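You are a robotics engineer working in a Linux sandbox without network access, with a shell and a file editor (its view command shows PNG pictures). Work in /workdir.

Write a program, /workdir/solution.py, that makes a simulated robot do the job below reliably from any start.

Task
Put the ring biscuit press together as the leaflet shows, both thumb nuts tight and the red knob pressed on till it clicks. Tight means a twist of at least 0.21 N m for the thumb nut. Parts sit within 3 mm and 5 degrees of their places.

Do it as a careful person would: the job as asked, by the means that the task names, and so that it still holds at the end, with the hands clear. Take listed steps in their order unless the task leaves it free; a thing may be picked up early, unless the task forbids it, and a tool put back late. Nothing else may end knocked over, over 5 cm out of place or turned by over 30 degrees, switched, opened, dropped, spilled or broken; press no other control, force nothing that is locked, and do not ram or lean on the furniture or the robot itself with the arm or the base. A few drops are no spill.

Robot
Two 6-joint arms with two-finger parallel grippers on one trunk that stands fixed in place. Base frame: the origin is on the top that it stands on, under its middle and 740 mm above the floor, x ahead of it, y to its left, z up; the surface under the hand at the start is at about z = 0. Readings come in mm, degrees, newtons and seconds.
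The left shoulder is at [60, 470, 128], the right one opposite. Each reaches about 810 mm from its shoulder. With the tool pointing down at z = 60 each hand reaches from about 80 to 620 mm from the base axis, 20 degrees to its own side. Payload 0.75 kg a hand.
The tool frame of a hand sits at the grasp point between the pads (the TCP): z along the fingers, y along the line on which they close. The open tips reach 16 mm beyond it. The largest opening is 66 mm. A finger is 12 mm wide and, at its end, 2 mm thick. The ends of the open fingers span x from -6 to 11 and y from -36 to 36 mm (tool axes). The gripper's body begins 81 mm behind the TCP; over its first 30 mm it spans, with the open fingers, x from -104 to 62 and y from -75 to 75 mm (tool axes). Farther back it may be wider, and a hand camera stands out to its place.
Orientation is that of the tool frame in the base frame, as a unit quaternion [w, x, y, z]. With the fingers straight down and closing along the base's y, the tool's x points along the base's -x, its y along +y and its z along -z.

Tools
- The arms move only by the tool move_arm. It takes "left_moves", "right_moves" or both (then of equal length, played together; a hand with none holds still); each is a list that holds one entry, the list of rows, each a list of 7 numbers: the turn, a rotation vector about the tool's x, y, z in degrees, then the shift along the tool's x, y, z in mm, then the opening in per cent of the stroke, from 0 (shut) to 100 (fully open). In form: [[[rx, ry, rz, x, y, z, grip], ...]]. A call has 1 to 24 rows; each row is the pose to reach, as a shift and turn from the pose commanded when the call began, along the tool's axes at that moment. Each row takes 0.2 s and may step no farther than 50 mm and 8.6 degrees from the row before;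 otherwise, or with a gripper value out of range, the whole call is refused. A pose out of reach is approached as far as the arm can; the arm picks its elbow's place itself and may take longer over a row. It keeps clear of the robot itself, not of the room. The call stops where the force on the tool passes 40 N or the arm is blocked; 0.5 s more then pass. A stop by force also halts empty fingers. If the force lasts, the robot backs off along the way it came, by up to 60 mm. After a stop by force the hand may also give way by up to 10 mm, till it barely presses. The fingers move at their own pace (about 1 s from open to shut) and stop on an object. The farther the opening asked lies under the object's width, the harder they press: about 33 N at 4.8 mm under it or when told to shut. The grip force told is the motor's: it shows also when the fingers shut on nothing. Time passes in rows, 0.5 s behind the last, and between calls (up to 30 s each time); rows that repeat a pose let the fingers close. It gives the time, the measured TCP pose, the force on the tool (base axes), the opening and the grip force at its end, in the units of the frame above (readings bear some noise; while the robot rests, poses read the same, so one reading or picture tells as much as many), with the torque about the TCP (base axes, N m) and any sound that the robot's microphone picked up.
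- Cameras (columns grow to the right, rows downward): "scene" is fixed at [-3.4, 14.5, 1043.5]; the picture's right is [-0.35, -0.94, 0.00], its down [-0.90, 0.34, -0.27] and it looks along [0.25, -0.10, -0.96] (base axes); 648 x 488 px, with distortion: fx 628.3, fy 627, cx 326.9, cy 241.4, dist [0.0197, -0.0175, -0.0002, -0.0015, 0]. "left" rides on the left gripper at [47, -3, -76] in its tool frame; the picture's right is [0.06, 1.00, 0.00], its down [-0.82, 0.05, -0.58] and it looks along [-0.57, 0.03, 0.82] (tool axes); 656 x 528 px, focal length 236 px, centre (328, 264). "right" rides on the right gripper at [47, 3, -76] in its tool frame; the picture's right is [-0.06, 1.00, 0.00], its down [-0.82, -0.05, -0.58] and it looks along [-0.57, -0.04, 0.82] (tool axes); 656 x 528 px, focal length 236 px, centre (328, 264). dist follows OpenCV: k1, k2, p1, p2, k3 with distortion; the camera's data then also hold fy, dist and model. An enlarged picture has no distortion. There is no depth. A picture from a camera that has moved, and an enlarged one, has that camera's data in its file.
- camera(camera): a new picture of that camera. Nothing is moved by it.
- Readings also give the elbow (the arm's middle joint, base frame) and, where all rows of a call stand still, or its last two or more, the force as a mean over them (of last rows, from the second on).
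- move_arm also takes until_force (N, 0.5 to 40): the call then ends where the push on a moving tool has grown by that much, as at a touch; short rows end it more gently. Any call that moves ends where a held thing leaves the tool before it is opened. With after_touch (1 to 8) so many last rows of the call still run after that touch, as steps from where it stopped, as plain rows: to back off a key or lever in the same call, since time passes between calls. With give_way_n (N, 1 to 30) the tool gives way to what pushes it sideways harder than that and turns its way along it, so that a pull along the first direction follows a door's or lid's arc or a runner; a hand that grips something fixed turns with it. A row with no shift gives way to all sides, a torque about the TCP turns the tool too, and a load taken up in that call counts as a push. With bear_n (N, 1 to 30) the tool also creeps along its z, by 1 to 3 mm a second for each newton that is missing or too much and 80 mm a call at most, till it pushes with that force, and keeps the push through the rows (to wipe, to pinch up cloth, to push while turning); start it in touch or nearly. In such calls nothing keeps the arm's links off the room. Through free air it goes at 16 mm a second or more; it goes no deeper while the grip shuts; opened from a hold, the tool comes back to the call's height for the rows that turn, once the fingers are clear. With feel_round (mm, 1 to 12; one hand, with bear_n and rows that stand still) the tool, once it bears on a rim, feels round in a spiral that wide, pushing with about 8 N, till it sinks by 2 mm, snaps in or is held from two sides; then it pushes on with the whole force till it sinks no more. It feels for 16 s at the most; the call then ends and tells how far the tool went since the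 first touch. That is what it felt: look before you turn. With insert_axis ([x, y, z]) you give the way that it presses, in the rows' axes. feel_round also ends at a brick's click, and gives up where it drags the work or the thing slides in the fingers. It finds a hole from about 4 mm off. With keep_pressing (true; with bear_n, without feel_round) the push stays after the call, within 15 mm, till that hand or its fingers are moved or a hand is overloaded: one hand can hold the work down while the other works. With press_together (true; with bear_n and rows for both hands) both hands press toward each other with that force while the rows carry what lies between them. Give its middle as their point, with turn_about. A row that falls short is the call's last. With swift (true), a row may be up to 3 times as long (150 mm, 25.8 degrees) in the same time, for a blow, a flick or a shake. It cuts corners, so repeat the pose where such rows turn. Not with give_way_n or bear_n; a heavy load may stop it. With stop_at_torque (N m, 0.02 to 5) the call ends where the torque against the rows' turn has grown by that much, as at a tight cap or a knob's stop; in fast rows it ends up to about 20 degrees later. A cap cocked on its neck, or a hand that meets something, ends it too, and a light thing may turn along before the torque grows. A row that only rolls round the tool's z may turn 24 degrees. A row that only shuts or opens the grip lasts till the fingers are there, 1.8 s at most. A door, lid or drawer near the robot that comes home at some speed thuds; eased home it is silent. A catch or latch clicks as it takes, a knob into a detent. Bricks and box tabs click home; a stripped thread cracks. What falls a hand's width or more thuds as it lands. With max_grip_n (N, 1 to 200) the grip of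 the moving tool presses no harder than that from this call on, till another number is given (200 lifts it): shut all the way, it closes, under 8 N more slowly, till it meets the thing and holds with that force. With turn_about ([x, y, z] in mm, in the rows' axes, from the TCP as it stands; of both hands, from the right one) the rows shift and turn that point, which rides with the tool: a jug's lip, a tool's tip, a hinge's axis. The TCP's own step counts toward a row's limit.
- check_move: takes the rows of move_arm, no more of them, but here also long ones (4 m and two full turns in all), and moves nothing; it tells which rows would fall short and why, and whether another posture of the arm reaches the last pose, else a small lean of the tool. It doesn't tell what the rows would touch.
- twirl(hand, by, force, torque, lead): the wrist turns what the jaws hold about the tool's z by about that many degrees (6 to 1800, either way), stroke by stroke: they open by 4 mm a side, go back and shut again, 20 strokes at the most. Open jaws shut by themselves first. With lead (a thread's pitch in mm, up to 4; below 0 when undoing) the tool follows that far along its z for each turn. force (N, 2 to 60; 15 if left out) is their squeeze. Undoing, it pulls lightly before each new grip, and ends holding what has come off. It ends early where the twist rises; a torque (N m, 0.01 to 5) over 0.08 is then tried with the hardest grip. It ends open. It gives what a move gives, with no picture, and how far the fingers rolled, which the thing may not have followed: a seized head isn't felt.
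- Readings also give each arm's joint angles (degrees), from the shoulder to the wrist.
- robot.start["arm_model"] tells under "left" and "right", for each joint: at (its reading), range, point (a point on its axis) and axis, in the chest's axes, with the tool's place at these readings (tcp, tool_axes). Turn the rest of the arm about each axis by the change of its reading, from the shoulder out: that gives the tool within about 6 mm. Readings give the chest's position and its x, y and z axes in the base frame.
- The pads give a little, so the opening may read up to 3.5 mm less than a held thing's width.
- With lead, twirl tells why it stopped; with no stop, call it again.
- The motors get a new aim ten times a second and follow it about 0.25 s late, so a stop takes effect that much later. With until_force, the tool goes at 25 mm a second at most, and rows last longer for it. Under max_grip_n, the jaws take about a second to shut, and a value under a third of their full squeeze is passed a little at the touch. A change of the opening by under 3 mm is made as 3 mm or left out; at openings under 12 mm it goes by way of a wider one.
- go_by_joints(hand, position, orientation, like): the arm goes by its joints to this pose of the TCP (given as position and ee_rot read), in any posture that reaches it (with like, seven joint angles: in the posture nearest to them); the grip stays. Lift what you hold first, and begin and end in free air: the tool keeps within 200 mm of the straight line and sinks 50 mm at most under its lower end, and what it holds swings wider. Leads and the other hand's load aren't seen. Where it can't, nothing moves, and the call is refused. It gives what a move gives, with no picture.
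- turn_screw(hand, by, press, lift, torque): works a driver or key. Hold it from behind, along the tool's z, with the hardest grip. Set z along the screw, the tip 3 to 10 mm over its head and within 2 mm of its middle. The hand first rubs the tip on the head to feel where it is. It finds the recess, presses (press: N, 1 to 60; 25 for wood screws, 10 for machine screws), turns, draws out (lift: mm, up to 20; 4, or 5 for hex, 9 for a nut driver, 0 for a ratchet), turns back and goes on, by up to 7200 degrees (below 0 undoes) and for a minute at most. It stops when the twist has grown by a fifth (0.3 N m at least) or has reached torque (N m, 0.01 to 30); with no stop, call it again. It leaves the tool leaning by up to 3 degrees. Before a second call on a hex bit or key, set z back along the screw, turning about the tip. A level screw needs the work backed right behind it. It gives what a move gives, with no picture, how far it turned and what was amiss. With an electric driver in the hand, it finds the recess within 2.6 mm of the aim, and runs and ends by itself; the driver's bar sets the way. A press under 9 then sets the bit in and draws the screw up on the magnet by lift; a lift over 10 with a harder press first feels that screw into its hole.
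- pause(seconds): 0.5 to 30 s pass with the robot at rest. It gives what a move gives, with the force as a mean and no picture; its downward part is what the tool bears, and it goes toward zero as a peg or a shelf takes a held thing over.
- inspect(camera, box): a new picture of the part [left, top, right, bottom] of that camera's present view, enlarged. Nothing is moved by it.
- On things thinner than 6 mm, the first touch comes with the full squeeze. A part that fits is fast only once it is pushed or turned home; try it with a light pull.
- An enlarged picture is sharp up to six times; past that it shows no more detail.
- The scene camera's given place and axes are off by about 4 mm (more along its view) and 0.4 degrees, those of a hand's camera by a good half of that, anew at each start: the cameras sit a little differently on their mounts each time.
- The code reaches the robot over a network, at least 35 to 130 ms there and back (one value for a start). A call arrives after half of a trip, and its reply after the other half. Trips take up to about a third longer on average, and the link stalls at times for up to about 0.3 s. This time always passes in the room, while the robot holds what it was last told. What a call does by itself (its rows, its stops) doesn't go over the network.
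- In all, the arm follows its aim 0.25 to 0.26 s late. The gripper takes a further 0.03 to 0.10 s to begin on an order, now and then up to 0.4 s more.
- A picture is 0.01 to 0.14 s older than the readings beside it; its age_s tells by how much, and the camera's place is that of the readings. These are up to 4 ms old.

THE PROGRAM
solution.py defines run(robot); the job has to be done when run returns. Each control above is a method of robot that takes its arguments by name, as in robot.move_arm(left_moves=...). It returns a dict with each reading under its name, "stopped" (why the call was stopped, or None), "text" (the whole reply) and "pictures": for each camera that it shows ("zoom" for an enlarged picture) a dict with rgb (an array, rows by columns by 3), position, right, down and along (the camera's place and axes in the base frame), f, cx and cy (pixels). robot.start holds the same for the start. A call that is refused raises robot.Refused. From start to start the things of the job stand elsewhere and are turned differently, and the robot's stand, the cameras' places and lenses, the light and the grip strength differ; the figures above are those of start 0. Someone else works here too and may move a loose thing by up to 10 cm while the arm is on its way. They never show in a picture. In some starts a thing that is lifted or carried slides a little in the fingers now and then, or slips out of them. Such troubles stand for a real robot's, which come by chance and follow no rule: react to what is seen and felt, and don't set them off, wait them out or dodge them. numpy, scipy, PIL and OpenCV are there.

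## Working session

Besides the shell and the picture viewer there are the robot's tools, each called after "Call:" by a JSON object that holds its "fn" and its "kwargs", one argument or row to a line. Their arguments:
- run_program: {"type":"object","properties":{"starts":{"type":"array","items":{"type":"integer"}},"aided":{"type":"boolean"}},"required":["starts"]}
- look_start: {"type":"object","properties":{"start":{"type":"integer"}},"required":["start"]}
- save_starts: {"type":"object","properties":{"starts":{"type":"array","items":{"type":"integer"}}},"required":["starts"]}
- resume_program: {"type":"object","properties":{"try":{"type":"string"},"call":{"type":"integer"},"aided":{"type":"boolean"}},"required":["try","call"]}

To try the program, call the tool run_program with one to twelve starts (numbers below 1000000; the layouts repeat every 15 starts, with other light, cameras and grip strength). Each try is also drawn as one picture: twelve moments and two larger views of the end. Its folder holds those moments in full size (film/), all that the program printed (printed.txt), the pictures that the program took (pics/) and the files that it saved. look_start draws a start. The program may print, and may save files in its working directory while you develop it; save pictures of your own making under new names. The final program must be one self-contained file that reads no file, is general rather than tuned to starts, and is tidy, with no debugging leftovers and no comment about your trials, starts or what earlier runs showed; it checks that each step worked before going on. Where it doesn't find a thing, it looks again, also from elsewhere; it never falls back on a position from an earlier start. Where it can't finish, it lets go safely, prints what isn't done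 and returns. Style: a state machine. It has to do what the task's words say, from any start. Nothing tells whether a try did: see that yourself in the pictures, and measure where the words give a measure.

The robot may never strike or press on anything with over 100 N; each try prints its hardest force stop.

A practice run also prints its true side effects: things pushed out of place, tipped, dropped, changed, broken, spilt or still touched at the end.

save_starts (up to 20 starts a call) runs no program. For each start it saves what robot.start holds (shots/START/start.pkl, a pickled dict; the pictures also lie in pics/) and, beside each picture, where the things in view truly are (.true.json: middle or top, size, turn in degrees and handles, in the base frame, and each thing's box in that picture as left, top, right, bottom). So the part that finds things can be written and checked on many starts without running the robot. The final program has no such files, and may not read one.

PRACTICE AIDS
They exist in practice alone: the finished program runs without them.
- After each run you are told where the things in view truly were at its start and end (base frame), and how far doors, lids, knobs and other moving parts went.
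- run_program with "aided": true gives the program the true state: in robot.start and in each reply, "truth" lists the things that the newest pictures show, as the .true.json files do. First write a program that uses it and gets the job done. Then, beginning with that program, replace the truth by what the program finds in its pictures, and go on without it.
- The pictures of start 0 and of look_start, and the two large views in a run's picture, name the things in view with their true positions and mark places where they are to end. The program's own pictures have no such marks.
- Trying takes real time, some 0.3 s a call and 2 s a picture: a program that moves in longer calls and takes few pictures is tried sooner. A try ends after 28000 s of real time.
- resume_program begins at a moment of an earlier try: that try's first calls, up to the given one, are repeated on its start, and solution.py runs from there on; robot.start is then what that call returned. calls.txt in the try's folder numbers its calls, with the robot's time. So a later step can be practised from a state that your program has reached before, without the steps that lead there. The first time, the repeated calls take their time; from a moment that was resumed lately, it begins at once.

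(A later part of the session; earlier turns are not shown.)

```bash
cd /workdir && cat src/d_fit.py src/d_search.py
```

```text
# ---------------------------------------------------------------- pictures and edge fitting

EDGE, BINS = 0.09, 8


def bins_of(across, down):
    return np.round(np.arctan2(down, across) * (BINS / np.pi)) % BINS


class View:
    """A pinhole picture; the camera pose's axes are the picture's right, down and viewing direction."""

    def __init__(self, rgb, camera, f, centre, screens=(), valid=None):
        self.rgb, self.camera, self.f, self.centre = rgb, camera, f, np.array(centre, float)
        self.screens = list(screens)
        self.valid = np.ones(rgb.shape[:2], np.uint8) if valid is None else valid

    @cached_property
    def tone(self):
        """The picture on a scale where dark and bright edges count alike."""
        return cv2.GaussianBlur(np.log(self.rgb.astype(np.float32) + 20), (0, 0), 0.7)

    @cached_property
    def maps(self):
        """How clear an edge there is at each pixel, for each direction of its normal; in five ever halved sizes."""
        gx, gy = (cv2.Sobel(self.tone, cv2.CV_32F, *order, scale=0.25) for order in ((1, 0), (0, 1)))
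        xx, xy, yy = ((a * b) @ np.ones(3, np.float32) for a, b in ((gx, gx), (gx, gy), (gy, gy)))
        inner, maps = cv2.erode(self.valid, np.ones((5, 5), np.uint8)), []
        for c, s, _ in level(np.arange(BINS) * 180 / BINS).astype(np.float32):
            across = c * c * xx + 2 * c * s * xy + s * s * yy
            share = across / (xx + yy + 1e-9)
            maps.append(across / (across + EDGE ** 2) * share * share * share * inner)
        sizes = [maps]
        for _ in range(4):
            sizes.append([cv2.dilate(each, np.ones((2, 2), np.uint8))[1::2, 1::2] for each in sizes[-1]])
        return [np.stack([cv2.GaussianBlur(each, (0, 0), 0.8) for each in maps]) for maps in sizes]

    @cached_property
    def paints(self):
        """How well each pixel fits each of the colours that things have."""
        red, green, blue = cv2.split(np.log(cv2.GaussianBlur(self.rgb, (0, 0), 1.0) + np.float32(8)))
        warm, cool = red - green, blue - green
        tint = np.hypot(warm - 0.02, cool + 0.06)
        ridge = cv2.morphologyEx(green + red, cv2.MORPH_TOPHAT, np.ones((7, 7), np.uint8))
        shine = cv2.dilate(ramp(ridge, 0.25, 0.6) * ramp(tint, 0.6, 0.4), np.ones((5, 5), np.uint8))
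        ink = cv2.morphologyEx(green, cv2.MORPH_BLACKHAT, np.ones((9, 9), np.uint8))
        ink = cv2.blur(ramp(ink, 0.1, 0.3) * ramp(tint, 0.3, 0.2) * ramp(green + ink, 4.2, 4.5), (41, 41))
        return {'print': ramp(ink, 0.01, 0.05) * ramp(tint, 0.3, 0.2),
                'green': ramp(-warm - cool, 0.3, 0.45) * ramp(-warm, 0.08, 0.18), 'red': ramp(warm, 0.5, 0.7),
                'brass': ramp(cool, -0.54, -0.68) * ramp(np.abs(warm - 0.2), 0.45, 0.35),
                'blue': ramp(cool - warm, 0.2, 0.35) * ramp(cool, -0.05, 0.05),
                'steel': np.maximum(shine, ramp(tint, 0.33, 0.23) * ramp(green, 3.9, 4.2)),
                'white': ramp(tint, 0.24, 0.14) * ramp(green, 4.15, 4.45),
                'black': ramp(tint, 0.35, 0.22) * ramp(green - max(np.median(green) - 4.7, 0), 4.4, 4.1)}

    def cast(self, poses, points):
        """Columns and rows of the same points at each of many poses."""
        lens = np.array([[self.f, 0, self.centre[0]], [0, self.f, self.centre[1]], [0, 0, 1]]) @ self.camera.R.T
        maps = lens @ np.concatenate([poses.R, (poses.p - self.camera.p)[..., None]], -1)
        ends = np.column_stack([points, np.ones(len(points))]).T
        u, v, depth = (maps.reshape(-1, 4).astype(np.float32) @ ends.astype(np.float32)).reshape(
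            len(poses), 3, -1).swapaxes(0, 1)
        depth = np.maximum(depth, 1)
        return u / depth, v / depth

    @cached_property
    def open(self):
        """Which pixels show the table top, or what stands on it, and no part of the robot."""
        rows, columns = np.mgrid[4:self.valid.shape[0] + 4:8, 4:self.valid.shape[1] + 4:8]
        points = self.reach(np.column_stack([columns.ravel(), rows.ravel()]), 20)
        seen = ~np.logical_or.reduce([screen.blocks(points, self.camera.p) for screen in self.screens])
        return cv2.resize(seen.reshape(rows.shape).astype(np.float32), self.valid.shape[::-1]) * self.valid

    def paint(self, name, bodies):
        """How well each pixel fits a colour, but for those that known parts account for."""
        paint = self.paints[name] * self.open
        for body in bodies:
            for solid in body.shape.solids if body.kind in KINDS or body.kind == 'stand' else ():
                points = body.pose(solid.rims(1.5))
                if self.camera.local(points)[:, 2].min() > 20:
                    cv2.fillConvexPoly(paint, cv2.convexHull(np.int32(self.project(points))), 0.1)
        return paint

    def response(self, u, v, bins, blur):
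        """How clear an edge there is within about blur pixels of each point, for a bin of its normal's direction."""
        halvings = int(np.clip(np.round(np.log2(blur)), 0, 4))
        maps = self.maps[halvings]
        u, v = (u + 0.5) / 2 ** halvings - 0.5, (v + 0.5) / 2 ** halvings - 0.5
        u[(v < 0) | (v > maps.shape[1] - 1)] = -9
        v += bins * maps.shape[1]
        return cv2.remap(maps.reshape(-1, maps.shape[2]), u, v, cv2.INTER_NEAREST, borderValue=0.25)

    def project(self, points):
        local = self.camera.local(points)
        return self.centre + self.f * local[..., :2] / np.maximum(local[..., 2:], 1e-3)

    def reach(self, pixels, height):
        """Where the lines of sight through pixels come down to a height."""
        rays = np.column_stack([(pixels - self.centre) / self.f, np.ones(len(pixels))]) @ self.camera.R.T
        return self.camera.p + rays * (self.camera.p[2] - height) / np.maximum(-rays[:, 2:], 1e-3)

    def hidden(self, points, bodies):
        """Which points lie behind one of the bodies or the arms."""
        return np.logical_or.reduce([body.blocks(points, self.camera.p) for body in [*bodies, *self.screens]]
                                    + [~self.inside(self.project(points))])

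    def inside(self, pixels, margin=2):
        size = np.array(self.valid.shape[::-1])
        within = np.all((pixels >= margin) & (pixels < size - 1 - margin), -1)
        index = np.clip(pixels, 0, size - 1).astype(int)
        return within & (self.valid[index[..., 1], index[..., 0]] > 0)

    def scale(self, point):
        """Millimetres to the pixel at a point."""
        return max(self.camera.local(point)[2], 20.0) / self.f

    def aimed(self, point, grain, size):
        """The same picture from a camera turned straight at a point, with grain mm to the pixel there."""
        camera = self.camera.turned(swing(self.camera.axis, point - self.camera.p), self.camera.p)
        f, centre = norm(point - camera.p) / grain, (size - 1) / 2
        source = np.array([[self.f, 0, self.centre[0]], [0, self.f, self.centre[1]], [0, 0, 1]])
        target = np.array([[f, 0, centre], [0, f, centre], [0, 0, 1]])
        warp = target @ camera.R.T @ self.camera.R @ np.linalg.inv(source)
        shrink = grain / self.scale(point)
        rgb = cv2.GaussianBlur(self.rgb, (0, 0), 0.4 * shrink) if shrink > 1.3 else self.rgb
        rgb = cv2.warpPerspective(rgb, warp, (size, size), borderMode=cv2.BORDER_REPLICATE)
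        valid = cv2.warpPerspective(self.valid, warp, (size, size), flags=cv2.INTER_NEAREST)
        return View(rgb, camera, f, (centre, centre), self.screens, valid)

    def outline(self, bodies, others=(), step=5.0):
        """Visible edge points of bodies: their places, pixels and normals in the picture."""
        eye, found = self.camera.p, []
        for body in bodies:
            spacing = max(step * self.scale(body.middle), 0.5)
            points, tangents, outs = body.shape.edges(body.pose.local(eye), spacing)
            found.append((body.pose(points), tangents @ body.pose.R.T, outs @ body.pose.R.T))
        points, tangents, outs = [np.concatenate(part) for part in zip(*found)]
        keep = self.inside(self.project(points)) & (self.camera.local(points)[:, 2] > 10)
        points, tangents, lifted = points[keep], tangents[keep], (points + 0.25 * outs)[keep]
        for body in [*bodies, *others, *self.screens]:
            keep = ~body.blocks(lifted, eye)
            points, tangents, lifted = points[keep], tangents[keep], lifted[keep]
        pixels = self.project(points)
        along = unit(self.project(points + 0.05 * tangents) - pixels)
        return points, pixels, np.stack([-along[:, 1], along[:, 0]], 1)

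    def slopes(self, points, normals, pivot):
        """How far edge points move along their normals in the picture with a shift and a turn about a pivot."""
        local = self.camera.local(points)
        slope = np.column_stack([normals, -np.sum(normals * local[:, :2], 1) / local[:, 2]])
        pull = (slope * self.f / local[:, 2:]) @ self.camera.R.T
        return np.hstack([pull, np.radians(np.cross(points - pivot, pull))])

    def contrast(self, pixels, normals, reach):
        """Edge strength along each normal, at offsets -reach ... reach pixels."""
        offsets = np.arange(-reach - 1, reach + 2, dtype=float)
        line = pixels[:, None] + normals[:, None] * offsets[None, :, None]
        along = np.stack([normals[:, 1], -normals[:, 0]], 1)[:, None]
        tone = sum(cv2.remap(self.tone, (line + along * t).astype(np.float32), None, cv2.INTER_LINEAR,
                             borderMode=cv2.BORDER_REPLICATE) for t in (-1.5, 0, 1.5)) / 3
        return np.linalg.norm(tone[:, 2:] - tone[:, :-2], axis=2) * self.inside(line[:, 1:-1], 1)

    def match(self, pixels, normals, spread):
        """For each edge point the offset to the likeliest edge in the picture, and how clear that edge is."""
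        reach = int(np.ceil(2.2 * spread)) + 2
        strength = self.contrast(pixels, normals, reach)
        before, here, after = strength[:, :-2], strength[:, 1:-1], strength[:, 2:]
        peak = (here >= before) & (here > after)
        offsets = np.arange(1 - reach, reach) + 0.5 * (after - before) / np.maximum(2 * here - before - after, 1e-6)
        clear = np.where(peak, here ** 2 / (here ** 2 + EDGE ** 2), 0)
        best = np.argmax(clear * np.exp(-0.5 * (np.where(peak, offsets, 0) / spread) ** 2), 1)
        rows = np.arange(len(pixels))
        return np.where(peak[rows, best], offsets[rows, best], 0), clear[rows, best]


class Fit:
    """A rigid motion that lays bodies on their edges in pictures. The score is the share of edge points that agree;
    doubt is the covariance of the shift (mm) and turn (degrees) at the pivot."""

    def __init__(self, motion=Pose(), score=0.0, count=0, doubt=None, pivot=None):
        self.motion, self.score, self.count, self.doubt, self.pivot = motion, score, count, doubt, pivot


def within(shift, turn):
    """The covariance of a pose that may be off by a shift and a turn, each one number or along the base's axes."""
    return np.diag(np.concatenate([np.broadcast_to(shift, 3), np.broadcast_to(turn, 3)]) ** 2.0)


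def motion_of(change, pivot):
    return Pose().turned(rot(change[..., 3:]), pivot).shifted(change[..., :3])


def change_of(motion, pivot):
    return np.concatenate([motion(pivot) - pivot, rotvec(motion.R)])


def refine(views, bodies, others, doubt, pivot, motion=Pose(), spreads=(3, 2, 1.5, 1, 1)):
    """Refine the common pose of bodies, beginning at a motion; spreads are the search widths in pixels."""
    prior, fit = np.linalg.inv(doubt), Fit()
    for spread in spreads:
        moved, centre, seen = [body.moved(motion) for body in bodies], motion(pivot), []
        for view in views:
            points, pixels, normals = view.outline(moved, others)
            if len(points):
                seen.append((view.slopes(points, normals, centre), *view.match(pixels, normals, spread)))
        if sum(len(part[1]) for part in seen) < 12:
            return Fit()
        slopes, offsets, clear = [np.concatenate(part) for part in zip(*seen)]
        so_far, change = change_of(motion, pivot), np.zeros(6)
        for _ in range(4):
            weights = clear / (1 + ((offsets - slopes @ change) / (0.6 * spread)) ** 2) ** 2 / (2 + 2 * spread ** 2)
            normal = (slopes.T * weights) @ slopes + prior
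            change = np.linalg.solve(normal, slopes.T @ (weights * offsets) - prior @ so_far)
        motion = motion_of(change, centre) @ motion
        agree = clear * np.exp(-0.5 * ((offsets - slopes @ change) / 0.9) ** 2)
        fit = Fit(motion, float(agree.mean()), len(agree), np.linalg.inv(normal), pivot)
    return fit


def locate(views, bodies, others, doubt, pivot=None):
    """Fit bodies whose pose is in doubt: a swarm of poses is bred on ever finer edge maps, and its best are refined."""
    pivot = bodies[0].middle if pivot is None else pivot
    outlines = [(view, *view.outline(bodies, others)) for view in views]
    count = sum(len(points) for _, points, _, _ in outlines)
    if count < 12:
        return Fit()
    slopes = np.vstack([view.slopes(points, normals, pivot) for view, points, _, normals in outlines])
    metric, prior, skip = slopes.T @ slopes / count, np.linalg.inv(doubt), count // 200 + 1
    random, swarm = np.random.default_rng(0), np.zeros((1, 6))
    blur = np.sqrt(np.trace(metric @ doubt))
    jitter = 1.5 * doubt
    for blur in np.geomspace(np.clip(blur / 2.5, 1.5, 16), 1.2, 6):
        young = swarm[random.integers(len(swarm), size=1200)]
        swarm = np.vstack([swarm, young + random.normal(size=young.shape) @ np.linalg.cholesky(jitter).T])
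        motions = motion_of(swarm, pivot)
        scores = sum(view.response(*view.cast(motions, points[::skip]), bins_of(*normals[::skip].T), blur).sum(1)
                     for view, points, _, normals in outlines) * skip / count
        swarm = swarm[np.argsort(0.004 * np.sum(swarm @ prior * swarm, 1) - scores)[:40]]
        jitter = np.linalg.inv(2 * prior + 2 * metric / blur ** 2)
    starts = [np.zeros(6)]
    for change in swarm:
        if all((change - start) @ metric @ (change - start) > 2 for start in starts) and len(starts) < 4:
            starts.append(change)
    fits = [refine(views, bodies, others, doubt, pivot, motion_of(start, pivot)) for start in starts]
    return max(fits, key=lambda fit: fit.score * fit.count / (fit.count + 20))


# ---------------------------------------------------------------- finding things

PAINTS = {'stand': 'green', 'leaflet': 'print', 'board': 'blue', 'knob': 'red', 'cup': 'brass', 'yoke': 'white',
          'bridge': 'green', 'dish': 'white', 'plunger': 'white', 'sleeve': 'black', 'die': 'black', 'nut': 'brass',
          'barrel': 'steel'}
PAINTED_UP_TO = {'stand': 19, 'plunger': 15}
TABLE_LOW, TABLE_HIGH = np.array([-10, -600]), np.array([760, 640])


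def evenly(rows, count):
    return rows[np.linspace(0, len(rows) - 1, count).astype(int)]


def mean_at(paint, u, v):
    return cv2.remap(paint, u, v, cv2.INTER_NEAREST, borderValue=0.2).mean(1)


class Sketch:
    """The points by which a thing is known: within its coloured part, on its edges and just outside its outline.
    The barrel mirrors what is round it, so it is known by its bright rim."""

    def __init__(self, kind):
        self.kind, self.body = kind, Body(kind, Pose())
        self.turned = kind in KINDS and not KINDS[kind].plate
        shape, self.top = self.body.shape, PAINTED_UP_TO.get(kind, np.inf)
        points = np.random.default_rng(0).uniform(shape.low, shape.high, (20000, 3))
        points = points[shape.distance(points) < -0.6]
        self.weight, self.inner = points.mean(0), points[points[:, 2] < self.top][:28]
        if kind == 'barrel':
            self.inner[:20] = 19.1 * level(np.arange(20) * 18) + 87.5 * Z
        rims = np.vstack([shape.edges(eye, self.body.radius / 4)[0] for eye in 900 * unit([[1, 1, 1], [-1, -1, -1]])])
        self.rims = rims[np.unique(np.argmax(rims @ unit(np.random.default_rng(0).normal(size=(120, 3))).T, 0))]

    @lru_cache(None)
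    def seen_from(self, polar, azimuth):
        """Edge points, points a step along the edge from them and points outside; and the edges' length in radii."""
        shape = self.body.shape
        eye = self.body.centre + about(Z, azimuth) @ about(Y, polar) @ Z * max(400, 3 * self.body.radius)
        points, tangents, outs = shape.edges(eye, self.body.radius / 20)
        shown = np.flatnonzero(~shape.blocks(points + 0.25 * outs, eye - points))
        outer = (points + outs * (3 + self.body.radius / 25))[points[:, 2] <= self.top]
        outer = outer[~shape.blocks(np.tile(eye, (len(outer), 1)), 2 * (outer - eye))]
        chosen = evenly(shown, 64)
        return np.vstack([points[chosen], (points + 0.3 * tangents)[chosen], evenly(outer, 24)]), len(shown) / 20

    def marks(self, view, poses):
        """Columns and rows of those points for each pose, and the edges' lengths."""
        eyes = poses.inv()(view.camera.p) - self.body.centre
        azimuths, step = heading(eyes), 6 if self.turned else 15
        if self.turned:
            poses, azimuths = poses @ Pose(about(Z, azimuths)), 0 * azimuths
        keys = angle(eyes, Z) // step * 1000 + (azimuths + 7.5) % 360 // 15
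        u, v = np.zeros((2, len(poses), 152), np.float32)
        lengths = np.zeros(len(poses))
        for key in np.unique(keys):
            group = keys == key
            points, lengths[group] = self.seen_from((key // 1000 + 0.5) * step, key % 1000 * 15)
            u[group], v[group] = view.cast(poses[group], points)
        return u, v, lengths

    def likeness(self, view, paint, poses, blur):
        """How well each pose fits a picture, with blur mm of leeway at the edges."""
        u, v, lengths = self.marks(view, poses)
        bins = bins_of(v[:, :64] - v[:, 64:128], u[:, 64:128] - u[:, :64])
        edges = view.response(u[:, :64], v[:, :64], bins, blur / view.scale(np.median(poses.p, 0))).mean(1)
        colour = mean_at(paint, *view.cast(poses, self.inner)) - 0.7 * mean_at(paint, u[:, 128:], v[:, 128:])
        return (edges - 0.15) * (lengths / 10) ** 0.3 + colour * 0.5

    def rotations(self, random, count):
        """Ways in which the thing may stand or lie. The leaflet faces the robot."""
        tilts, span = np.zeros(count), 50 if self.kind == 'leaflet' else 180
        if self.turned:
            tilts = random.choice([0, 180, 90], count, p=[0.7, 0.1, 0.2])
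            tilts = np.where(random.random(count) < 0.5, tilts, random.uniform(0, 125, count))
        roll = random.choice([0, 0, 0, 90], count) * (self.kind == 'bridge')
        return about(Z, random.uniform(-span, span, count)) @ about(Y, tilts) @ about(X, roll)

    def rested(self, poses, world):
        """The poses raised or lowered till the thing lies on what is under it, and how likely it is to stay so.
        The dish is too squat to stay on its side."""
        rims = (poses.R.reshape(-1, 3) @ self.rims.T).reshape(len(poses), 3, -1) + poses.p[..., None]
        gaps = rims[:, 2] - (world.ground(rims[:, 0], rims[:, 1]) if self.kind in KINDS else 0)
        lowest = gaps.min(1, keepdims=True)
        touching = gaps < lowest + 2.5
        for leaflet in [body for body in world.others if body.kind == 'leaflet']:
            near = leaflet.distance(poses.p) < 2 * self.body.radius
            touching[near] |= np.abs(leaflet.distance(rims[near].swapaxes(1, 2) - lowest[near, None] * Z)) < 9
        levers = rims[:, :2] - poses(self.weight)[:, :2, None]
        overhang = np.max([np.where(touching, way[0] * levers[:, 0] + way[1] * levers[:, 1], 99).min(1)
                           for way in level(TURNS[::3])], 0)
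        upright = np.abs(poses.axis[:, 2]) if self.kind in ('barrel', 'sleeve') else poses.axis[:, 2]
        odds = 0.55 + 0.35 * ramp(overhang, 16, 1) + 0.1 * ramp(upright, 0.97, 0.995)
        return poses.shifted(-lowest * Z), odds * np.where((np.abs(upright) < 0.85) & (self.kind == 'dish'), 0.75, 1)


sketch_of = lru_cache(None)(Sketch)


class Find:
    """A thing as fitted in a picture. quality tells how well it fits there; gain also counts how much it explains,
    and how likely it is to lie so."""

    def __init__(self, view, body, world, fit):
        self.body = body = body.moved(fit.motion)
        self.view, sketch, poses = view, sketch_of(body.kind), Pose.join([body.pose])
        seen = sketch.inner[~view.hidden(body.pose(sketch.inner), world.bodies)]
        self.quality = self.gain = 0.0
        if len(seen) > 4 and fit.count:
            paint, (u, v, lengths) = view.paint(PAINTS[body.kind], world.bodies), sketch.marks(view, poses)
            shown = fit.count * max(5 * view.scale(body.middle), 0.5) / (lengths[0] * body.radius)
            inside, outside = mean_at(paint, *view.cast(poses, seen))[0], mean_at(paint, u[:, 128:], v[:, 128:])[0]
            self.quality = fit.score * ramp(inside, 0.1, 0.7) * (1 - 0.8 * outside * (body.kind != 'barrel'))
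            self.quality *= fit.count / (fit.count + 6) * ramp(shown, 0, 0.7) ** 0.5
            behind = view.reach(view.project(body.pose(seen)), 0)
            printed = sum(other.blocks(behind, view.camera.p).mean() for other in world.others if other.kind == 'leaflet')
            chance = (0.28 + 0.1 * printed if body.kind in KINDS else 0.15) * ramp(shown, 0, 0.7)
            self.gain = max((self.quality * sketch.rested(poses, world)[1][0] - chance) * fit.count ** 0.4, -1.2)

    def grounded(self, world):
        """The body slid along the line of sight: a part till it is not sunk, another thing till it stands level."""
        body, sight = self.body, self.view.camera.p - self.body.middle
        if body.kind in KINDS:
            return body.at(body.pose.shifted(sight / sight[2] * sunk(body, world)))
        pivot = body.pose(Z * PAINTED_UP_TO.get(body.kind, body.centre[2]))
        pose = body.pose.turned(swing(body.pose.axis, Z), pivot)
        return body.at(pose.shifted(-sight / sight[2] * pose.p[2]))


def sunk(part, world):
    """How far a part seems to lie in what is under it."""
    return max(sketch_of(part.kind).rested(Pose.join([part.pose]), world)[0].p[0, 2] - part.pose.p[2], 0)


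def seeds_of(view, contrast, kind, others, near, reach, random):
    """Lines of sight, each 1 mm down, to pixels that stand out by a thing's colour."""
    weights = np.maximum(contrast[::2, ::2], 0).ravel().astype(float) ** 3 + 1e-9
    rows, columns = np.divmod(random.choice(len(weights), 12000, p=weights / weights.sum()), contrast[0, ::2].size)
    points = view.reach(2.0 * np.column_stack([columns, rows]), 20)
    rays = (points - view.camera.p) / (view.camera.p[2] - 20)
    keep = np.all((points[:, :2] > TABLE_LOW) & (points[:, :2] < TABLE_HIGH), 1) & (contrast[2 * rows, 2 * columns] > 0.1)
    keep &= view.camera.local(points)[:, 2] < 2.2 * view.f
    if near is not None:
        keep &= norm(np.cross(unit(rays), near - view.camera.p)) < reach + Body(kind, Pose()).radius
    lifted = points - rays * (75 if kind == 'barrel' else 0) * (random.random((len(rays), 1)) < 0.5)
    return rays[keep][~view.hidden(lifted[keep], others)]


def leaders(order, places, axes):
    """The first few in an order that differ in place or axis, at most five for one place."""
    chosen, crowd = [], np.zeros(len(places))
    while len(order) and len(chosen) < 36:
        chosen.append(order[0])
        near = norm(places[order] - places[order[0]]) < 1
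        crowd[order[near]] += 1
        order = order[~(near & (norm(axes[order] - axes[order[0]]) < 1)) & (crowd[order] < 5)]
    return np.array(chosen)


def clash(body, other):
    """Whether one body lies deep in another."""
    if norm(body.middle - other.middle) > body.radius + other.radius or other.kind in ('board', 'peg'):
        return False
    sketch = sketch_of(body.kind)
    return np.mean(other.distance(body.pose(sketch.inner)) < 0.5) > 0.2 \
        or other.distance(body.pose(sketch.rims)).min() < -4 - other.radius / 25


def candidates(view, kind, world, near, reach):
    """Poses of a thing that fit a picture: a swarm is sown on pixels of its colour and bred."""
    sketch, random, count = sketch_of(kind), np.random.default_rng(0), 24000
    paint = view.paint(PAINTS[kind], world.bodies)
    span = int(2 * sketch.body.radius / view.scale(300 * X if near is None else near)) | 1
    contrast = paint - 0.8 * cv2.blur(paint, (span, span)) * (kind in KINDS)
    rays = seeds_of(view, contrast, kind, world.bodies, near, reach, random)
    if len(rays) < 5:
        return []
    rays, R = rays[random.integers(len(rays), size=count)], sketch.rotations(random, count)
    marks = apply(R, sketch.inner[random.integers(len(sketch.inner), size=count)])
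    heights = marks[:, 2] - (R[:, 2] @ sketch.rims.T).min(1) + 4
    swarm = Pose(R, view.camera.p + rays * (view.camera.p[2] - heights)[:, None] - marks)
    swarm = swarm[np.argsort(0.3 * random.random(count) - mean_at(contrast, *view.cast(swarm, sketch.inner)))[:7000]]
    for blur in np.geomspace(3 + sketch.body.radius / 15, max(0.8, 1.4 * view.scale(np.median(swarm.p, 0))), 7):
        swarm, odds = sketch.rested(swarm, world)
        middles = swarm(sketch.body.centre)
        scores = sketch.likeness(view, paint, swarm, blur) + 0.5 * odds
        scores -= 0 if near is None else norm(middles - near) > reach
        best = leaders(np.argsort(-scores)[:3000], middles / (8 + sketch.body.radius / 3), swarm.axis / 0.35)
        elders, parents = swarm[best], best[(len(best) * random.random(1800) ** 2).astype(int)]
        sizes = blur * random.choice([0.4, 1, 2], (len(parents), 1))
        turns = random.normal(size=(len(parents), 3)) * np.degrees(sizes / sketch.body.radius)
        turns[:, :2] *= (random.random((len(parents), 1)) < 0.6) * (1 if sketch.turned else 0.3 * (kind in KINDS))
        young = swarm[parents].turned(rot(turns), middles[parents])
        swarm = Pose.join([elders, young.shifted(random.normal(size=turns.shape) * sizes * 0.6)])
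    bodies, others = (Body(kind, elders[i]) for i in range(len(elders))), world.bodies + FIXTURES * (kind in KINDS)
    return list(islice((body for body in bodies if not any(clash(body, other) for other in others)), 7))


def weigh(views, body, world, doubt, first=None):
    """Fit a body in each picture, or in each but that of a first Find. Gives the best Find, with the gain of all."""
    finds = [first if first and view is first.view else Find(view, body, world, locate([view], [body], world.bodies, doubt))
             for view in views]
    best, total = max(finds, key=lambda each: each.gain), sum(each.gain for each in finds)
    best.gain = total * 0.4 ** sum(ghost.kind == body.kind and norm(ghost.middle - body.middle) < 25
                                   for ghost in world.ghosts)
    return best


def find(views, kind, world, near=None, reach=np.inf):
    """Search pictures for a thing that the world doesn't hold yet, within reach of a point. What is found in one
    picture is tried in the others. Gives a Find, or None."""
    doubt, finds = within((4, 4, 3), 5 if kind in KINDS else (0.4, 0.4, 3)), []
    for view in views:
        fits = [(body, refine([view], [body], world.bodies, doubt, body.middle, spreads=(2.5, 1.5, 1)))
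                for body in candidates(view, kind, world, near, reach)]
        found = sorted((Find(view, body, world, fit) for body, fit in fits), key=lambda each: -each.gain)
        for first in found[:3]:
            if first.gain > 0 and not any(alike(first.body, each.body) for each in finds):
                finds.append(weigh(views, first.body, world, doubt, first))
    return max((each for each in finds if each.gain > 0), key=lambda each: each.gain, default=None)


def alike(body, other):
    return norm(body.middle - other.middle) < 6 and angle(body.pose.axis, other.pose.axis) < 8
```

```bash
cd /workdir && cat src/f_model.py src/g_arm.py src/i_rig.py src/e_kin.py
```

```text
class ArmModel:
    """Where the hand truly is for a reading. A Kalman filter learns, from pictures of the stand, the joints' offsets
    and sag, the arm's mounting, and a last twist that holds only near the posture where it was seen."""
    SPREAD = np.array([0.8] * 3 + [2.0] * 3 + [0.0, 0.5, 0.5, 1.0, 1.0, 0.0] + [4, 4, 2, 0.3, 0.3, 0.3] + [0.8] * 3 + [0.2] * 3)

    def __init__(self, shoulder):
        self.shoulder, self.seen_at = shoulder, None
        self.state = np.zeros(24)
        self.doubt = np.diag(self.SPREAD ** 2)

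    def loads(self, q):
        """Gravity's torque at each joint, in units of its own."""
        tool, points, axes = chain(self.shoulder, q)
        masses = [(1, 0.8, (points[..., 1, :] + points[..., 2, :]) / 2),
                  (2, 0.8, (points[..., 2, :] + points[..., 3, :]) / 2), (5, 1.0, tool.p - 100 * tool.axis)]
        torques = sum(mass * np.sum(axes * np.cross(at[..., None, :] - points, -Z), -1) * (np.arange(6) <= last)
                      for last, mass, at in masses)
        return torques / [1, 800, 400, 100, 100, 100]

    def nearness(self, q):
        return 0.0 * q[..., 0] if self.seen_at is None else np.exp(-(norm(q - self.seen_at) / 50) ** 2)

    def true(self, q):
        offsets, sag, base, local = self.state.reshape(4, 6)
        tool = chain(self.shoulder, q + offsets + sag * self.loads(q))[0]
        tool = tool.turned(rot(base[3:]), self.shoulder).shifted(base[:3])
        twist = np.multiply.outer(self.nearness(q), local)
        return Pose(rot(twist[..., 3:]) @ tool.R, tool.p + twist[..., :3])

    def joints(self, pose, rounds=3):
        """The readings at which the hand truly is at a pose, or as near to it as the arm stretches."""
        q = joints_for(self.shoulder, pose)
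        for _ in range(rounds):
            q = joints_for(self.shoulder, pose @ self.true(q).inv() @ chain(self.shoulder, q)[0])
        return q

    def move_to(self, q):
        keep = np.concatenate([np.ones(18), np.full(6, min(self.nearness(q), 0.95))])
        self.state[18:] *= self.nearness(q)
        self.doubt = self.doubt * np.outer(keep, keep) + np.diag(self.SPREAD ** 2 * (1 - keep ** 2))
        self.seen_at = q

    def slopes(self, q, pivot):
        """How a point that rides with the hand shifts and turns with each of the model's numbers."""
        def turns(axes, origins):
            return np.hstack([np.radians(np.cross(axes, pivot - origins)), axes])

        tool, points, axes = chain(self.shoulder, q)
        joints, shifts = turns(axes, points), np.eye(3, 6)
        return np.vstack([joints, joints * self.loads(q)[:, None], shifts, turns(np.eye(3), self.shoulder),
                          shifts, turns(np.eye(3), tool.p)]).T

    def expected(self, q, point):
        """The covariance with which a thing at a point may appear shifted and turned from the hand."""
        self.move_to(q)
        slopes = self.slopes(q, point)
        return 2 * slopes @ self.doubt @ slopes.T + within(1.5, 0.4)

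    def learn(self, q, fit):
        """Take in the fit of the stand, seen from the hand at the readings q. A fit that is far from what was expected
        means that the stand has been nudged; the arm's mounting then follows it."""
        wanted = fit.motion.inv() @ self.true(q)
        slopes = self.slopes(q, fit.pivot)
        error = change_of(fit.motion.inv(), fit.pivot)
        if error @ np.linalg.solve(slopes @ self.doubt @ slopes.T + fit.doubt, error) > 30:
            self.doubt[12:18, 12:18] += within(norm(error[:3]) * (X + Y + 0.2 * Z) + 3 * abs(error[5]), error[5] * Z)
        gain = self.doubt @ slopes.T @ np.linalg.inv(slopes @ self.doubt @ slopes.T + fit.doubt)
        before = self.state.copy()
        for _ in range(3):
            error = change_of(wanted @ self.true(q).inv(), fit.pivot)
            self.state = before + gain @ (error + slopes @ (self.state - before))
        self.doubt = self.doubt - gain @ slopes @ self.doubt


# ---------------------------------------------------------------- driving an arm

class Trouble(Exception):
    """A step did not go as planned."""


def quaternion_matrix(q):
    return Rotation.from_quat([q[1], q[2], q[3], q[0]]).as_matrix()


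def camera_pose(picture):
    u, _, v = np.linalg.svd(np.array([picture['right'], picture['down'], picture['along']]).T)
    return Pose(u @ v, picture['position'])


class Arm:
    """One arm, moved by where the hand truly is. Each joint rests off its command by a sag and, against the way
    that it came, by its friction; both are learnt from the readings and added to the commands."""
    PLAY = np.array([0.12, 0.72, 0.5, 0.15, 0.3, 0.1])

    def __init__(self, rig, side, start):
        self.rig, self.side, self.shoulder = rig, side, SHOULDERS[side]
        self.model = ArmModel(self.shoulder)
        self.note(start)
        self.sent, self.opening, self.held = self.read, OPEN, None
        self.mount = self.told_mount = self.read.inv() @ camera_pose(start['pictures'][side])
        self.pictures = 1
        self.lag = np.stack([np.zeros(6), self.PLAY], 1)
        self.lag_doubt = np.array([np.diag([0.4 ** 2, (0.3 * play) ** 2]) for play in self.PLAY])

    def note(self, reply):
        side, self.reply = self.side, reply
        self.read = Pose(quaternion_matrix(reply[side + '_ee_rot']), reply[side + '_position'])
        self.q, self.width = joints_for(self.shoulder, self.read), reply[side + '_grip_width']
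        self.force, self.torque = np.array(reply[side + '_force']), np.array(reply[side + '_ft_torque'])

    def note_camera(self, camera):
        """The arm creeps at rest, so its newest reading is the place of its camera."""
        self.pictures += 1
        self.told_mount = self.told_mount.toward(self.read.inv() @ camera, 1 / self.pictures)
        self.q = joints_for(self.shoulder, camera @ self.told_mount.inv())

    @property
    def pose(self):
        return self.model.true(self.q)

    @property
    def load(self):
        return self.held.moved(self.pose)

    @property
    def holding(self):
        return self.held is not None and self.spans(self.held.kind)

    def spans(self, kind):
        """Whether the fingers are as far apart as a part is wide."""
        return -4.5 < self.width - KINDS[kind].width < 2.5

    def send(self, commands, opening=None, **options):
        """Play commanded poses; tells why they stopped, if they did."""
        self.opening = self.opening if opening is None else opening
        before = Pose.join([self.sent, commands])[:-1]
        shifts, turns = before.gap(commands)
        counts = np.maximum(shifts / 49, turns / 8.4) // (3 if options.get('swift') else 1) + 1
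        commands = Pose.join([before[i].toward(commands[i], np.arange(1, count + 1) / count)
                              for i, count in enumerate(counts)])
        for first in range(0, len(commands), 24):
            part = commands[first:first + 24]
            steps, grips = self.sent.inv() @ part, np.full(len(part), min(self.opening / OPEN, 1) * 100)
            rows = np.column_stack([rotvec(steps.R), steps.p, grips]).tolist()
            reply = self.rig.call('move_arm', **{self.side + '_moves': [rows]}, **options)
            self.sent = part[-1]
            if reply['stopped']:
                self.sent = self.read
                return reply['stopped']
            if 'out of reach' in reply['text']:
                return self.give_up_aim()
        return None

    def give_up_aim(self):
        """Make the pose that the arm has got to the commanded one."""
        position, orientation, like = (self.reply[self.side + name] for name in ('_position', '_ee_rot', '_joint angles'))
        self.sent = self.read
        with suppress(Trouble):
            self.rig.call('go_by_joints', hand=self.side, position=position, orientation=orientation, like=like)
        return 'it fell short of its aim'

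    def commands(self, q):
        """The commands that take the joints through the readings q, and the ways that they go at the end."""
        padded = np.vstack([self.q, self.q, q, q[-1]])
        ways = np.clip((padded[3:] - padded[:-3]) / 0.1, -1, 1)
        return chain(self.shoulder, q + self.lag[:, 0] + self.lag[:, 1] * ways)[0], ways[-1]

    def follow(self, rows, free=True, hold=1, opening=None, **options):
        """Go through true poses, one to a row. Only a move in free air teaches the joints' lag."""
        q, before = self.model.joints(rows), self.q
        commands, ways = self.commands(q)
        stopped = self.send(Pose.join([commands] + [commands[-1]] * hold), opening, **options)
        if free and not stopped:
            if norm(self.pose.p - rows.p[-1]) > 30:
                return self.give_up_aim()
            self.learn_lag(ways, norm(self.q - before))
        return stopped

    def learn_lag(self, ways, travel):
        behind = joints_for(self.shoulder, self.sent) - self.q
        self.lag_doubt[:, 0, 0] += 0.1 ** 2 + min(0.01 * travel, 0.3) ** 2
        for j in np.flatnonzero(np.abs(ways) > 0.9):
            slope = np.array([1, ways[j]])
            gain = self.lag_doubt[j] @ slope / (slope @ self.lag_doubt[j] @ slope + 0.1 ** 2)
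            self.lag[j] += gain * np.clip(behind[j] - slope @ self.lag[j], -1, 1)
            self.lag_doubt[j] -= np.outer(gain, slope @ self.lag_doubt[j])

    def travel(self, path, pace=32.0, **options):
        """Follow a finely stepped path at up to pace mm to the row, easing in and out."""
        shifts, turns = path[:-1].gap(path[1:])
        joints = np.abs(np.diff(joints_for(self.shoulder, path), axis=0)).max(1)
        effort = np.cumsum([0, *np.maximum.reduce([shifts / pace, turns / 6, joints / 8])])
        count = int(effort[-1]) + 1
        speeds = np.ones(count) if count < 4 else np.array([0.5, *np.ones(count - 1), 0.6, 0.25])
        places = np.interp(np.cumsum(speeds) / speeds.sum() * effort[-1], effort, np.arange(len(path)))
        rows = [path[i].toward(path[i + 1], place - i) for place in places for i in [min(int(place), len(path) - 2)]]
        return self.follow(Pose.join(rows), **options)

    def drive(self, path):
        """Travel through free air, where nothing is to stop the arm or to leave its hand."""
        stopped = self.travel(path)
        if stopped or (self.held and not self.holding):
            raise Trouble('the %s arm: %s' % (self.side, stopped or 'what it held is gone'))

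    def line(self, pose, pace=12.0, **options):
        return self.travel(straight(self.pose, pose), pace, **options)

    def settle(self, pose, within=1.0, tries=3):
        for _ in range(tries):
            if norm(self.pose(PAD) - pose(PAD)) < within:
                break
            self.line(pose)

    def grip(self, opening, **options):
        """Open or shut the fingers with the joints at ease."""
        return self.send(self.commands(self.q[None])[0], opening, **options)


def straight(start, end):
    shift, turn = start.gap(end)
    return start.toward(end, np.linspace(0, 1, int(max(shift / 8, turn / 2)) + 2))


# ---------------------------------------------------------------- the robot and its cameras

class Balls:
    """Hides what lies behind a set of balls."""

    def __init__(self, centres, radii):
        self.centres, self.radii = centres, radii

    def blocks(self, points, eye):
        rays, offsets = points - eye, self.centres - eye
        along = unit(rays) @ offsets.T
        aside = np.sum(offsets ** 2, 1) - along ** 2
        return np.any((aside < self.radii ** 2) & (along > 0) & (along < norm(rays)[:, None]), 1)


def plain_view(picture, camera):
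    return View(picture['rgb'], camera, picture['f'], (picture['cx'] - 0.5, picture['cy'] - 0.5))


def pieced(tiles):
    """One view from several enlarged parts of a camera's picture."""
    if len(tiles) == 1:
        return tiles[0]
    f, sizes = tiles[0].f, [np.array(tile.valid.shape[::-1]) for tile in tiles]
    centre = np.max([tile.centre * f / tile.f for tile in tiles], 0)
    size = tuple(np.max([(size - tile.centre) * f / tile.f + centre for tile, size in zip(tiles, sizes)], 0).astype(int))
    rgb, valid = np.zeros(size[::-1] + (3,), np.uint8), np.zeros(size[::-1], np.uint8)
    for tile in tiles:
        warp = np.column_stack([np.eye(2) * f / tile.f, centre - tile.centre * f / tile.f])
        cv2.warpAffine(tile.rgb, warp, size, rgb, cv2.INTER_CUBIC, cv2.BORDER_TRANSPARENT)
        cv2.warpAffine(tile.valid, warp, size, valid, cv2.INTER_NEAREST, cv2.BORDER_TRANSPARENT)
    return View(rgb, tiles[0].camera, f, centre, valid=valid)


class Rig:
    """Both arms and the three cameras."""

    def __init__(self, robot):
        self.robot, self.firsts = robot, robot.start['pictures']
        self.arms = [Arm(self, side, robot.start) for side in SHOULDERS]
        self.scene_camera, self.sounds = camera_pose(self.firsts['scene']), ''
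        for arm in self.arms:
            self.find_mount(arm)

    def other(self, arm):
        return self.arms[arm is self.arms[0]]

    def call(self, name, **arguments):
        try:
            reply = getattr(self.robot, name)(**arguments)
        except self.robot.Refused as refusal:
            raise Trouble('%s was refused: %s' % (name, refusal))
        if name != 'inspect':
            self.sounds += str(reply.get('heard') or '')
            for arm in self.arms:
                arm.note(reply)
        return reply

    def find_mount(self, arm):
        """Correct the place of a hand's camera by where it sees the fingers."""
        view = plain_view(self.firsts[arm.side], arm.told_mount)
        fingers = [Body('finger', Pose(), finger(side, arm.width)) for side in (1, -1)]
        fit = refine([view], fingers, (), within(1.5, 0.3), PAD, spreads=(6, 4, 2.5, 1.5, 1, 1))
        if fit.score > 0.4:
            arm.mount = fit.motion.inv() @ arm.told_mount

    def camera(self, arm):
        return arm.pose @ arm.mount if arm else self.scene_camera

    def screens(self, viewer):
        """The parts of the arms that may hide something from a camera."""
        found = [body for body in FIXTURES if body.distance(self.camera(viewer).p) > 60]
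        for arm in self.arms:
            own = arm is viewer
            found += [Body('finger', arm.pose, finger(side, arm.width, 1.0 if own else 2.5)) for side in (1, -1)]
            centres, radii, _ = arm_balls(arm.shoulder, Pose.join([arm.pose]), arm.width)
            first = -12 if own else len(finger_balls(0))
            found.append(Balls(np.vstack([centres[0, first:], arm.shoulder]), np.append(radii[first:] + 8, 95)))
        return found

    def snap(self, arm, points=None, margin=0.0, grain=np.inf):
        """A picture from a hand's camera, or from the scene's for no arm, enlarged so that it just shows points.
        It is pieced together from several if one would have more than grain mm to the pixel."""
        name = arm.side if arm else 'scene'
        whole = plain_view(self.firsts[name], self.camera(arm))
        size = np.array(whole.valid.shape[::-1], float)
        low, high, share = np.zeros(2), size, 1.0
        if points is not None:
            around = (np.reshape(points, (-1, 1, 3)) + margin * np.vstack([np.eye(3), -np.eye(3)])).reshape(-1, 3)
            pixels = np.clip(whole.project(around), 0, size)
            low, high = pixels.min(0), pixels.max(0)
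            share = min(((high - low) / size).max(), grain / whole.scale(around.mean(0)))
        span = size * np.clip(share, 1 / 6, 1)
        counts = np.maximum(np.ceil((high - low) / span - 0.1), 1)
        extent = np.minimum(span * (0.98 * counts + 0.02), size)
        first = np.clip((low + high - extent) / 2, 0, size - extent)
        steps = [np.linspace(*ends) for ends in zip(first, first + extent - span, counts.astype(int))]
        tiles = [self.call('inspect', camera=name, box=[float(x) for x in (u, v, u + span[0], v + span[1])])
                 ['pictures']['zoom'] for u in steps[0] for v in steps[1]]
        if arm:
            arm.note_camera(camera_pose(tiles[0]))
        view = pieced([plain_view(tile, self.camera(arm)) for tile in tiles])
        view.screens = self.screens(arm)
        return view


def corners(body):
    low, high = body.shape.low, body.shape.high
    return body.pose([(x, y, z) for x in (low[0], high[0]) for y in (low[1], high[1]) for z in (low[2], high[2])])


# ---------------------------------------------------------------- the arm's build

SHOULDERS = {'left': np.array([60, 470, 128.0]), 'right': np.array([60, -470, 128.0])}
UPPER_ARM, UPPER_BEND, FOREARM, HAND = 305.85, 11.227, 300.0, 199.7
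TOOL_AXES = np.array([[0, 0, 1], [0, 1, 0], [-1, 0, 0.0]])
JOINT_LOW = np.array([-170, -95, 34, -150, 12, -168.0])
JOINT_HIGH = np.array([170, 66, 168, 150, 119, 168.0])
OPEN = 66.0
PAD, TIP = np.array([3.0, 0, 9.0]), np.array([3.8, 0, 16.5])
FINGER = np.array([(16.5, -1.1, 8.7, 0, 2.4), (-33, -21.1, 18.1, 6.1, 26.4), (-58, -29, 28, 9, 28)])


def tool_rotation(azimuth, tilt):
    """The tool pointing down, leaning by tilt toward an azimuth, with its camera on the near side."""
    return about(Z, azimuth) @ about(Y, 90 - tilt) @ TOOL_AXES


def chain(shoulder, q):
    """Tool pose, and a point on and the direction of each joint's axis."""
    q = np.asarray(q).T
    waist = about(Z, q[0])
    elbow = shoulder + (waist @ about(Y, q[1] + UPPER_BEND))[..., 2] * UPPER_ARM
    fore = waist @ about(Y, q[1] + q[2] - 90)
    wrist = elbow + fore[..., 0] * FOREARM
    rolled = fore @ about(X, q[3])
    R = rolled @ about(Y, q[4]) @ about(X, q[5]) @ TOOL_AXES
    points = np.stack(np.broadcast_arrays(shoulder, shoulder, elbow, wrist, wrist, wrist), -2)
    axes = np.stack([waist[..., 2], waist[..., 1], waist[..., 1], fore[..., 0], rolled[..., 1], R[..., 2]], -2)
    return Pose(R, wrist + R[..., 2] * HAND), points, axes


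def joints_for(shoulder, tool):
    """Joint angles (elbow up, wrist bent down) for a tool pose, or as near to it as the arm stretches."""
    to_wrist = tool.p - tool.axis * HAND - shoulder
    span = np.clip(norm(to_wrist), 10, UPPER_ARM + FOREARM - 2.5)
    rise = 90 - angle(to_wrist, Z)
    at_shoulder, at_wrist = (np.degrees(np.arccos(np.clip((span ** 2 + a ** 2 - b ** 2) / (2 * span * a), -1, 1)))
                             for a, b in ((UPPER_ARM, FOREARM), (FOREARM, UPPER_ARM)))
    waist, lift, dip = heading(to_wrist), 90 - rise - at_shoulder - UPPER_BEND, at_wrist - rise
    M = about(Y, -dip) @ about(Z, -waist) @ tool.R @ TOOL_AXES.T
    hand = np.degrees([np.arctan2(M[..., 1, 0], -M[..., 2, 0]), np.arccos(np.clip(M[..., 0, 0], -1, 1)),
                       np.arctan2(M[..., 0, 1], M[..., 0, 2])])
    return np.stack([waist, lift, dip - lift + 90, *hand], -1)


def finger(side, width, grown=0.0):
    """The hull of a finger in the tool frame; grown, it is the part of the picture that the finger may hide."""
    rows = FINGER if grown else FINGER[:2]
    corners = [(x, side * (width / 2 + y), z + grown) for z, x0, x1, y0, y1 in rows
               for x in (x0 - grown, x1 + grown) for y in (y0 - grown, y1 + grown)]
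    if grown:
        corners += [(x, side * (width / 2 + y), -81) for x in (-24, 24) for y in (2, 32)]
    return Hull(np.array(corners), beyond=-10)


@lru_cache(None)
def finger_balls(width):
    """Balls (x, y, z, radius) that fill the fingers in the tool frame."""
    balls = []
    for z in (15, 11, 6, 0, -8, -18, -30, -44):
        x0, x1, y0, y1 = (np.interp(z, FINGER[::-1, 0], column) for column in FINGER[::-1, 1:].T)
        radius = (y1 - y0) / 2
        balls += [(x, side * (width / 2 + y0 + radius), z, radius) for side in (1, -1)
                  for x in np.linspace(x0 + 0.7 * radius, x1 - 0.7 * radius, 4)]
    return np.array(balls)


@lru_cache(None)
def palm_balls(width):
    """Balls that fill the rest of the hand: finger roots, rail, both cameras and the wrist."""
    balls = [(x, side * (width / 2 + 18), z, 13) for side in (1, -1) for x, z in ((-17, -54), (17, -54), (0, -70))]
    balls += [(x, y, -93, 14) for x in (-10, 10) for y in np.linspace(-65, 65, 9)]
    balls += [(x, y, -102, 5) for x in (-29, 29) for y in np.linspace(-70, 70, 11)]
    balls += [(52, 0, -85, 13), (33, 0, -90, 8), (-30, 0, -97, 9), (-48, 0, -132, 14)]
    balls += [(x, y, z, 15) for x, z in ((-91, -117), (-70, -129)) for y in (-10, 10)]
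    balls += [(-8, 0, -125, 30), (0, 0, -160, 38), (0, 0, -200, 45)]
    return np.array(balls, float)
```

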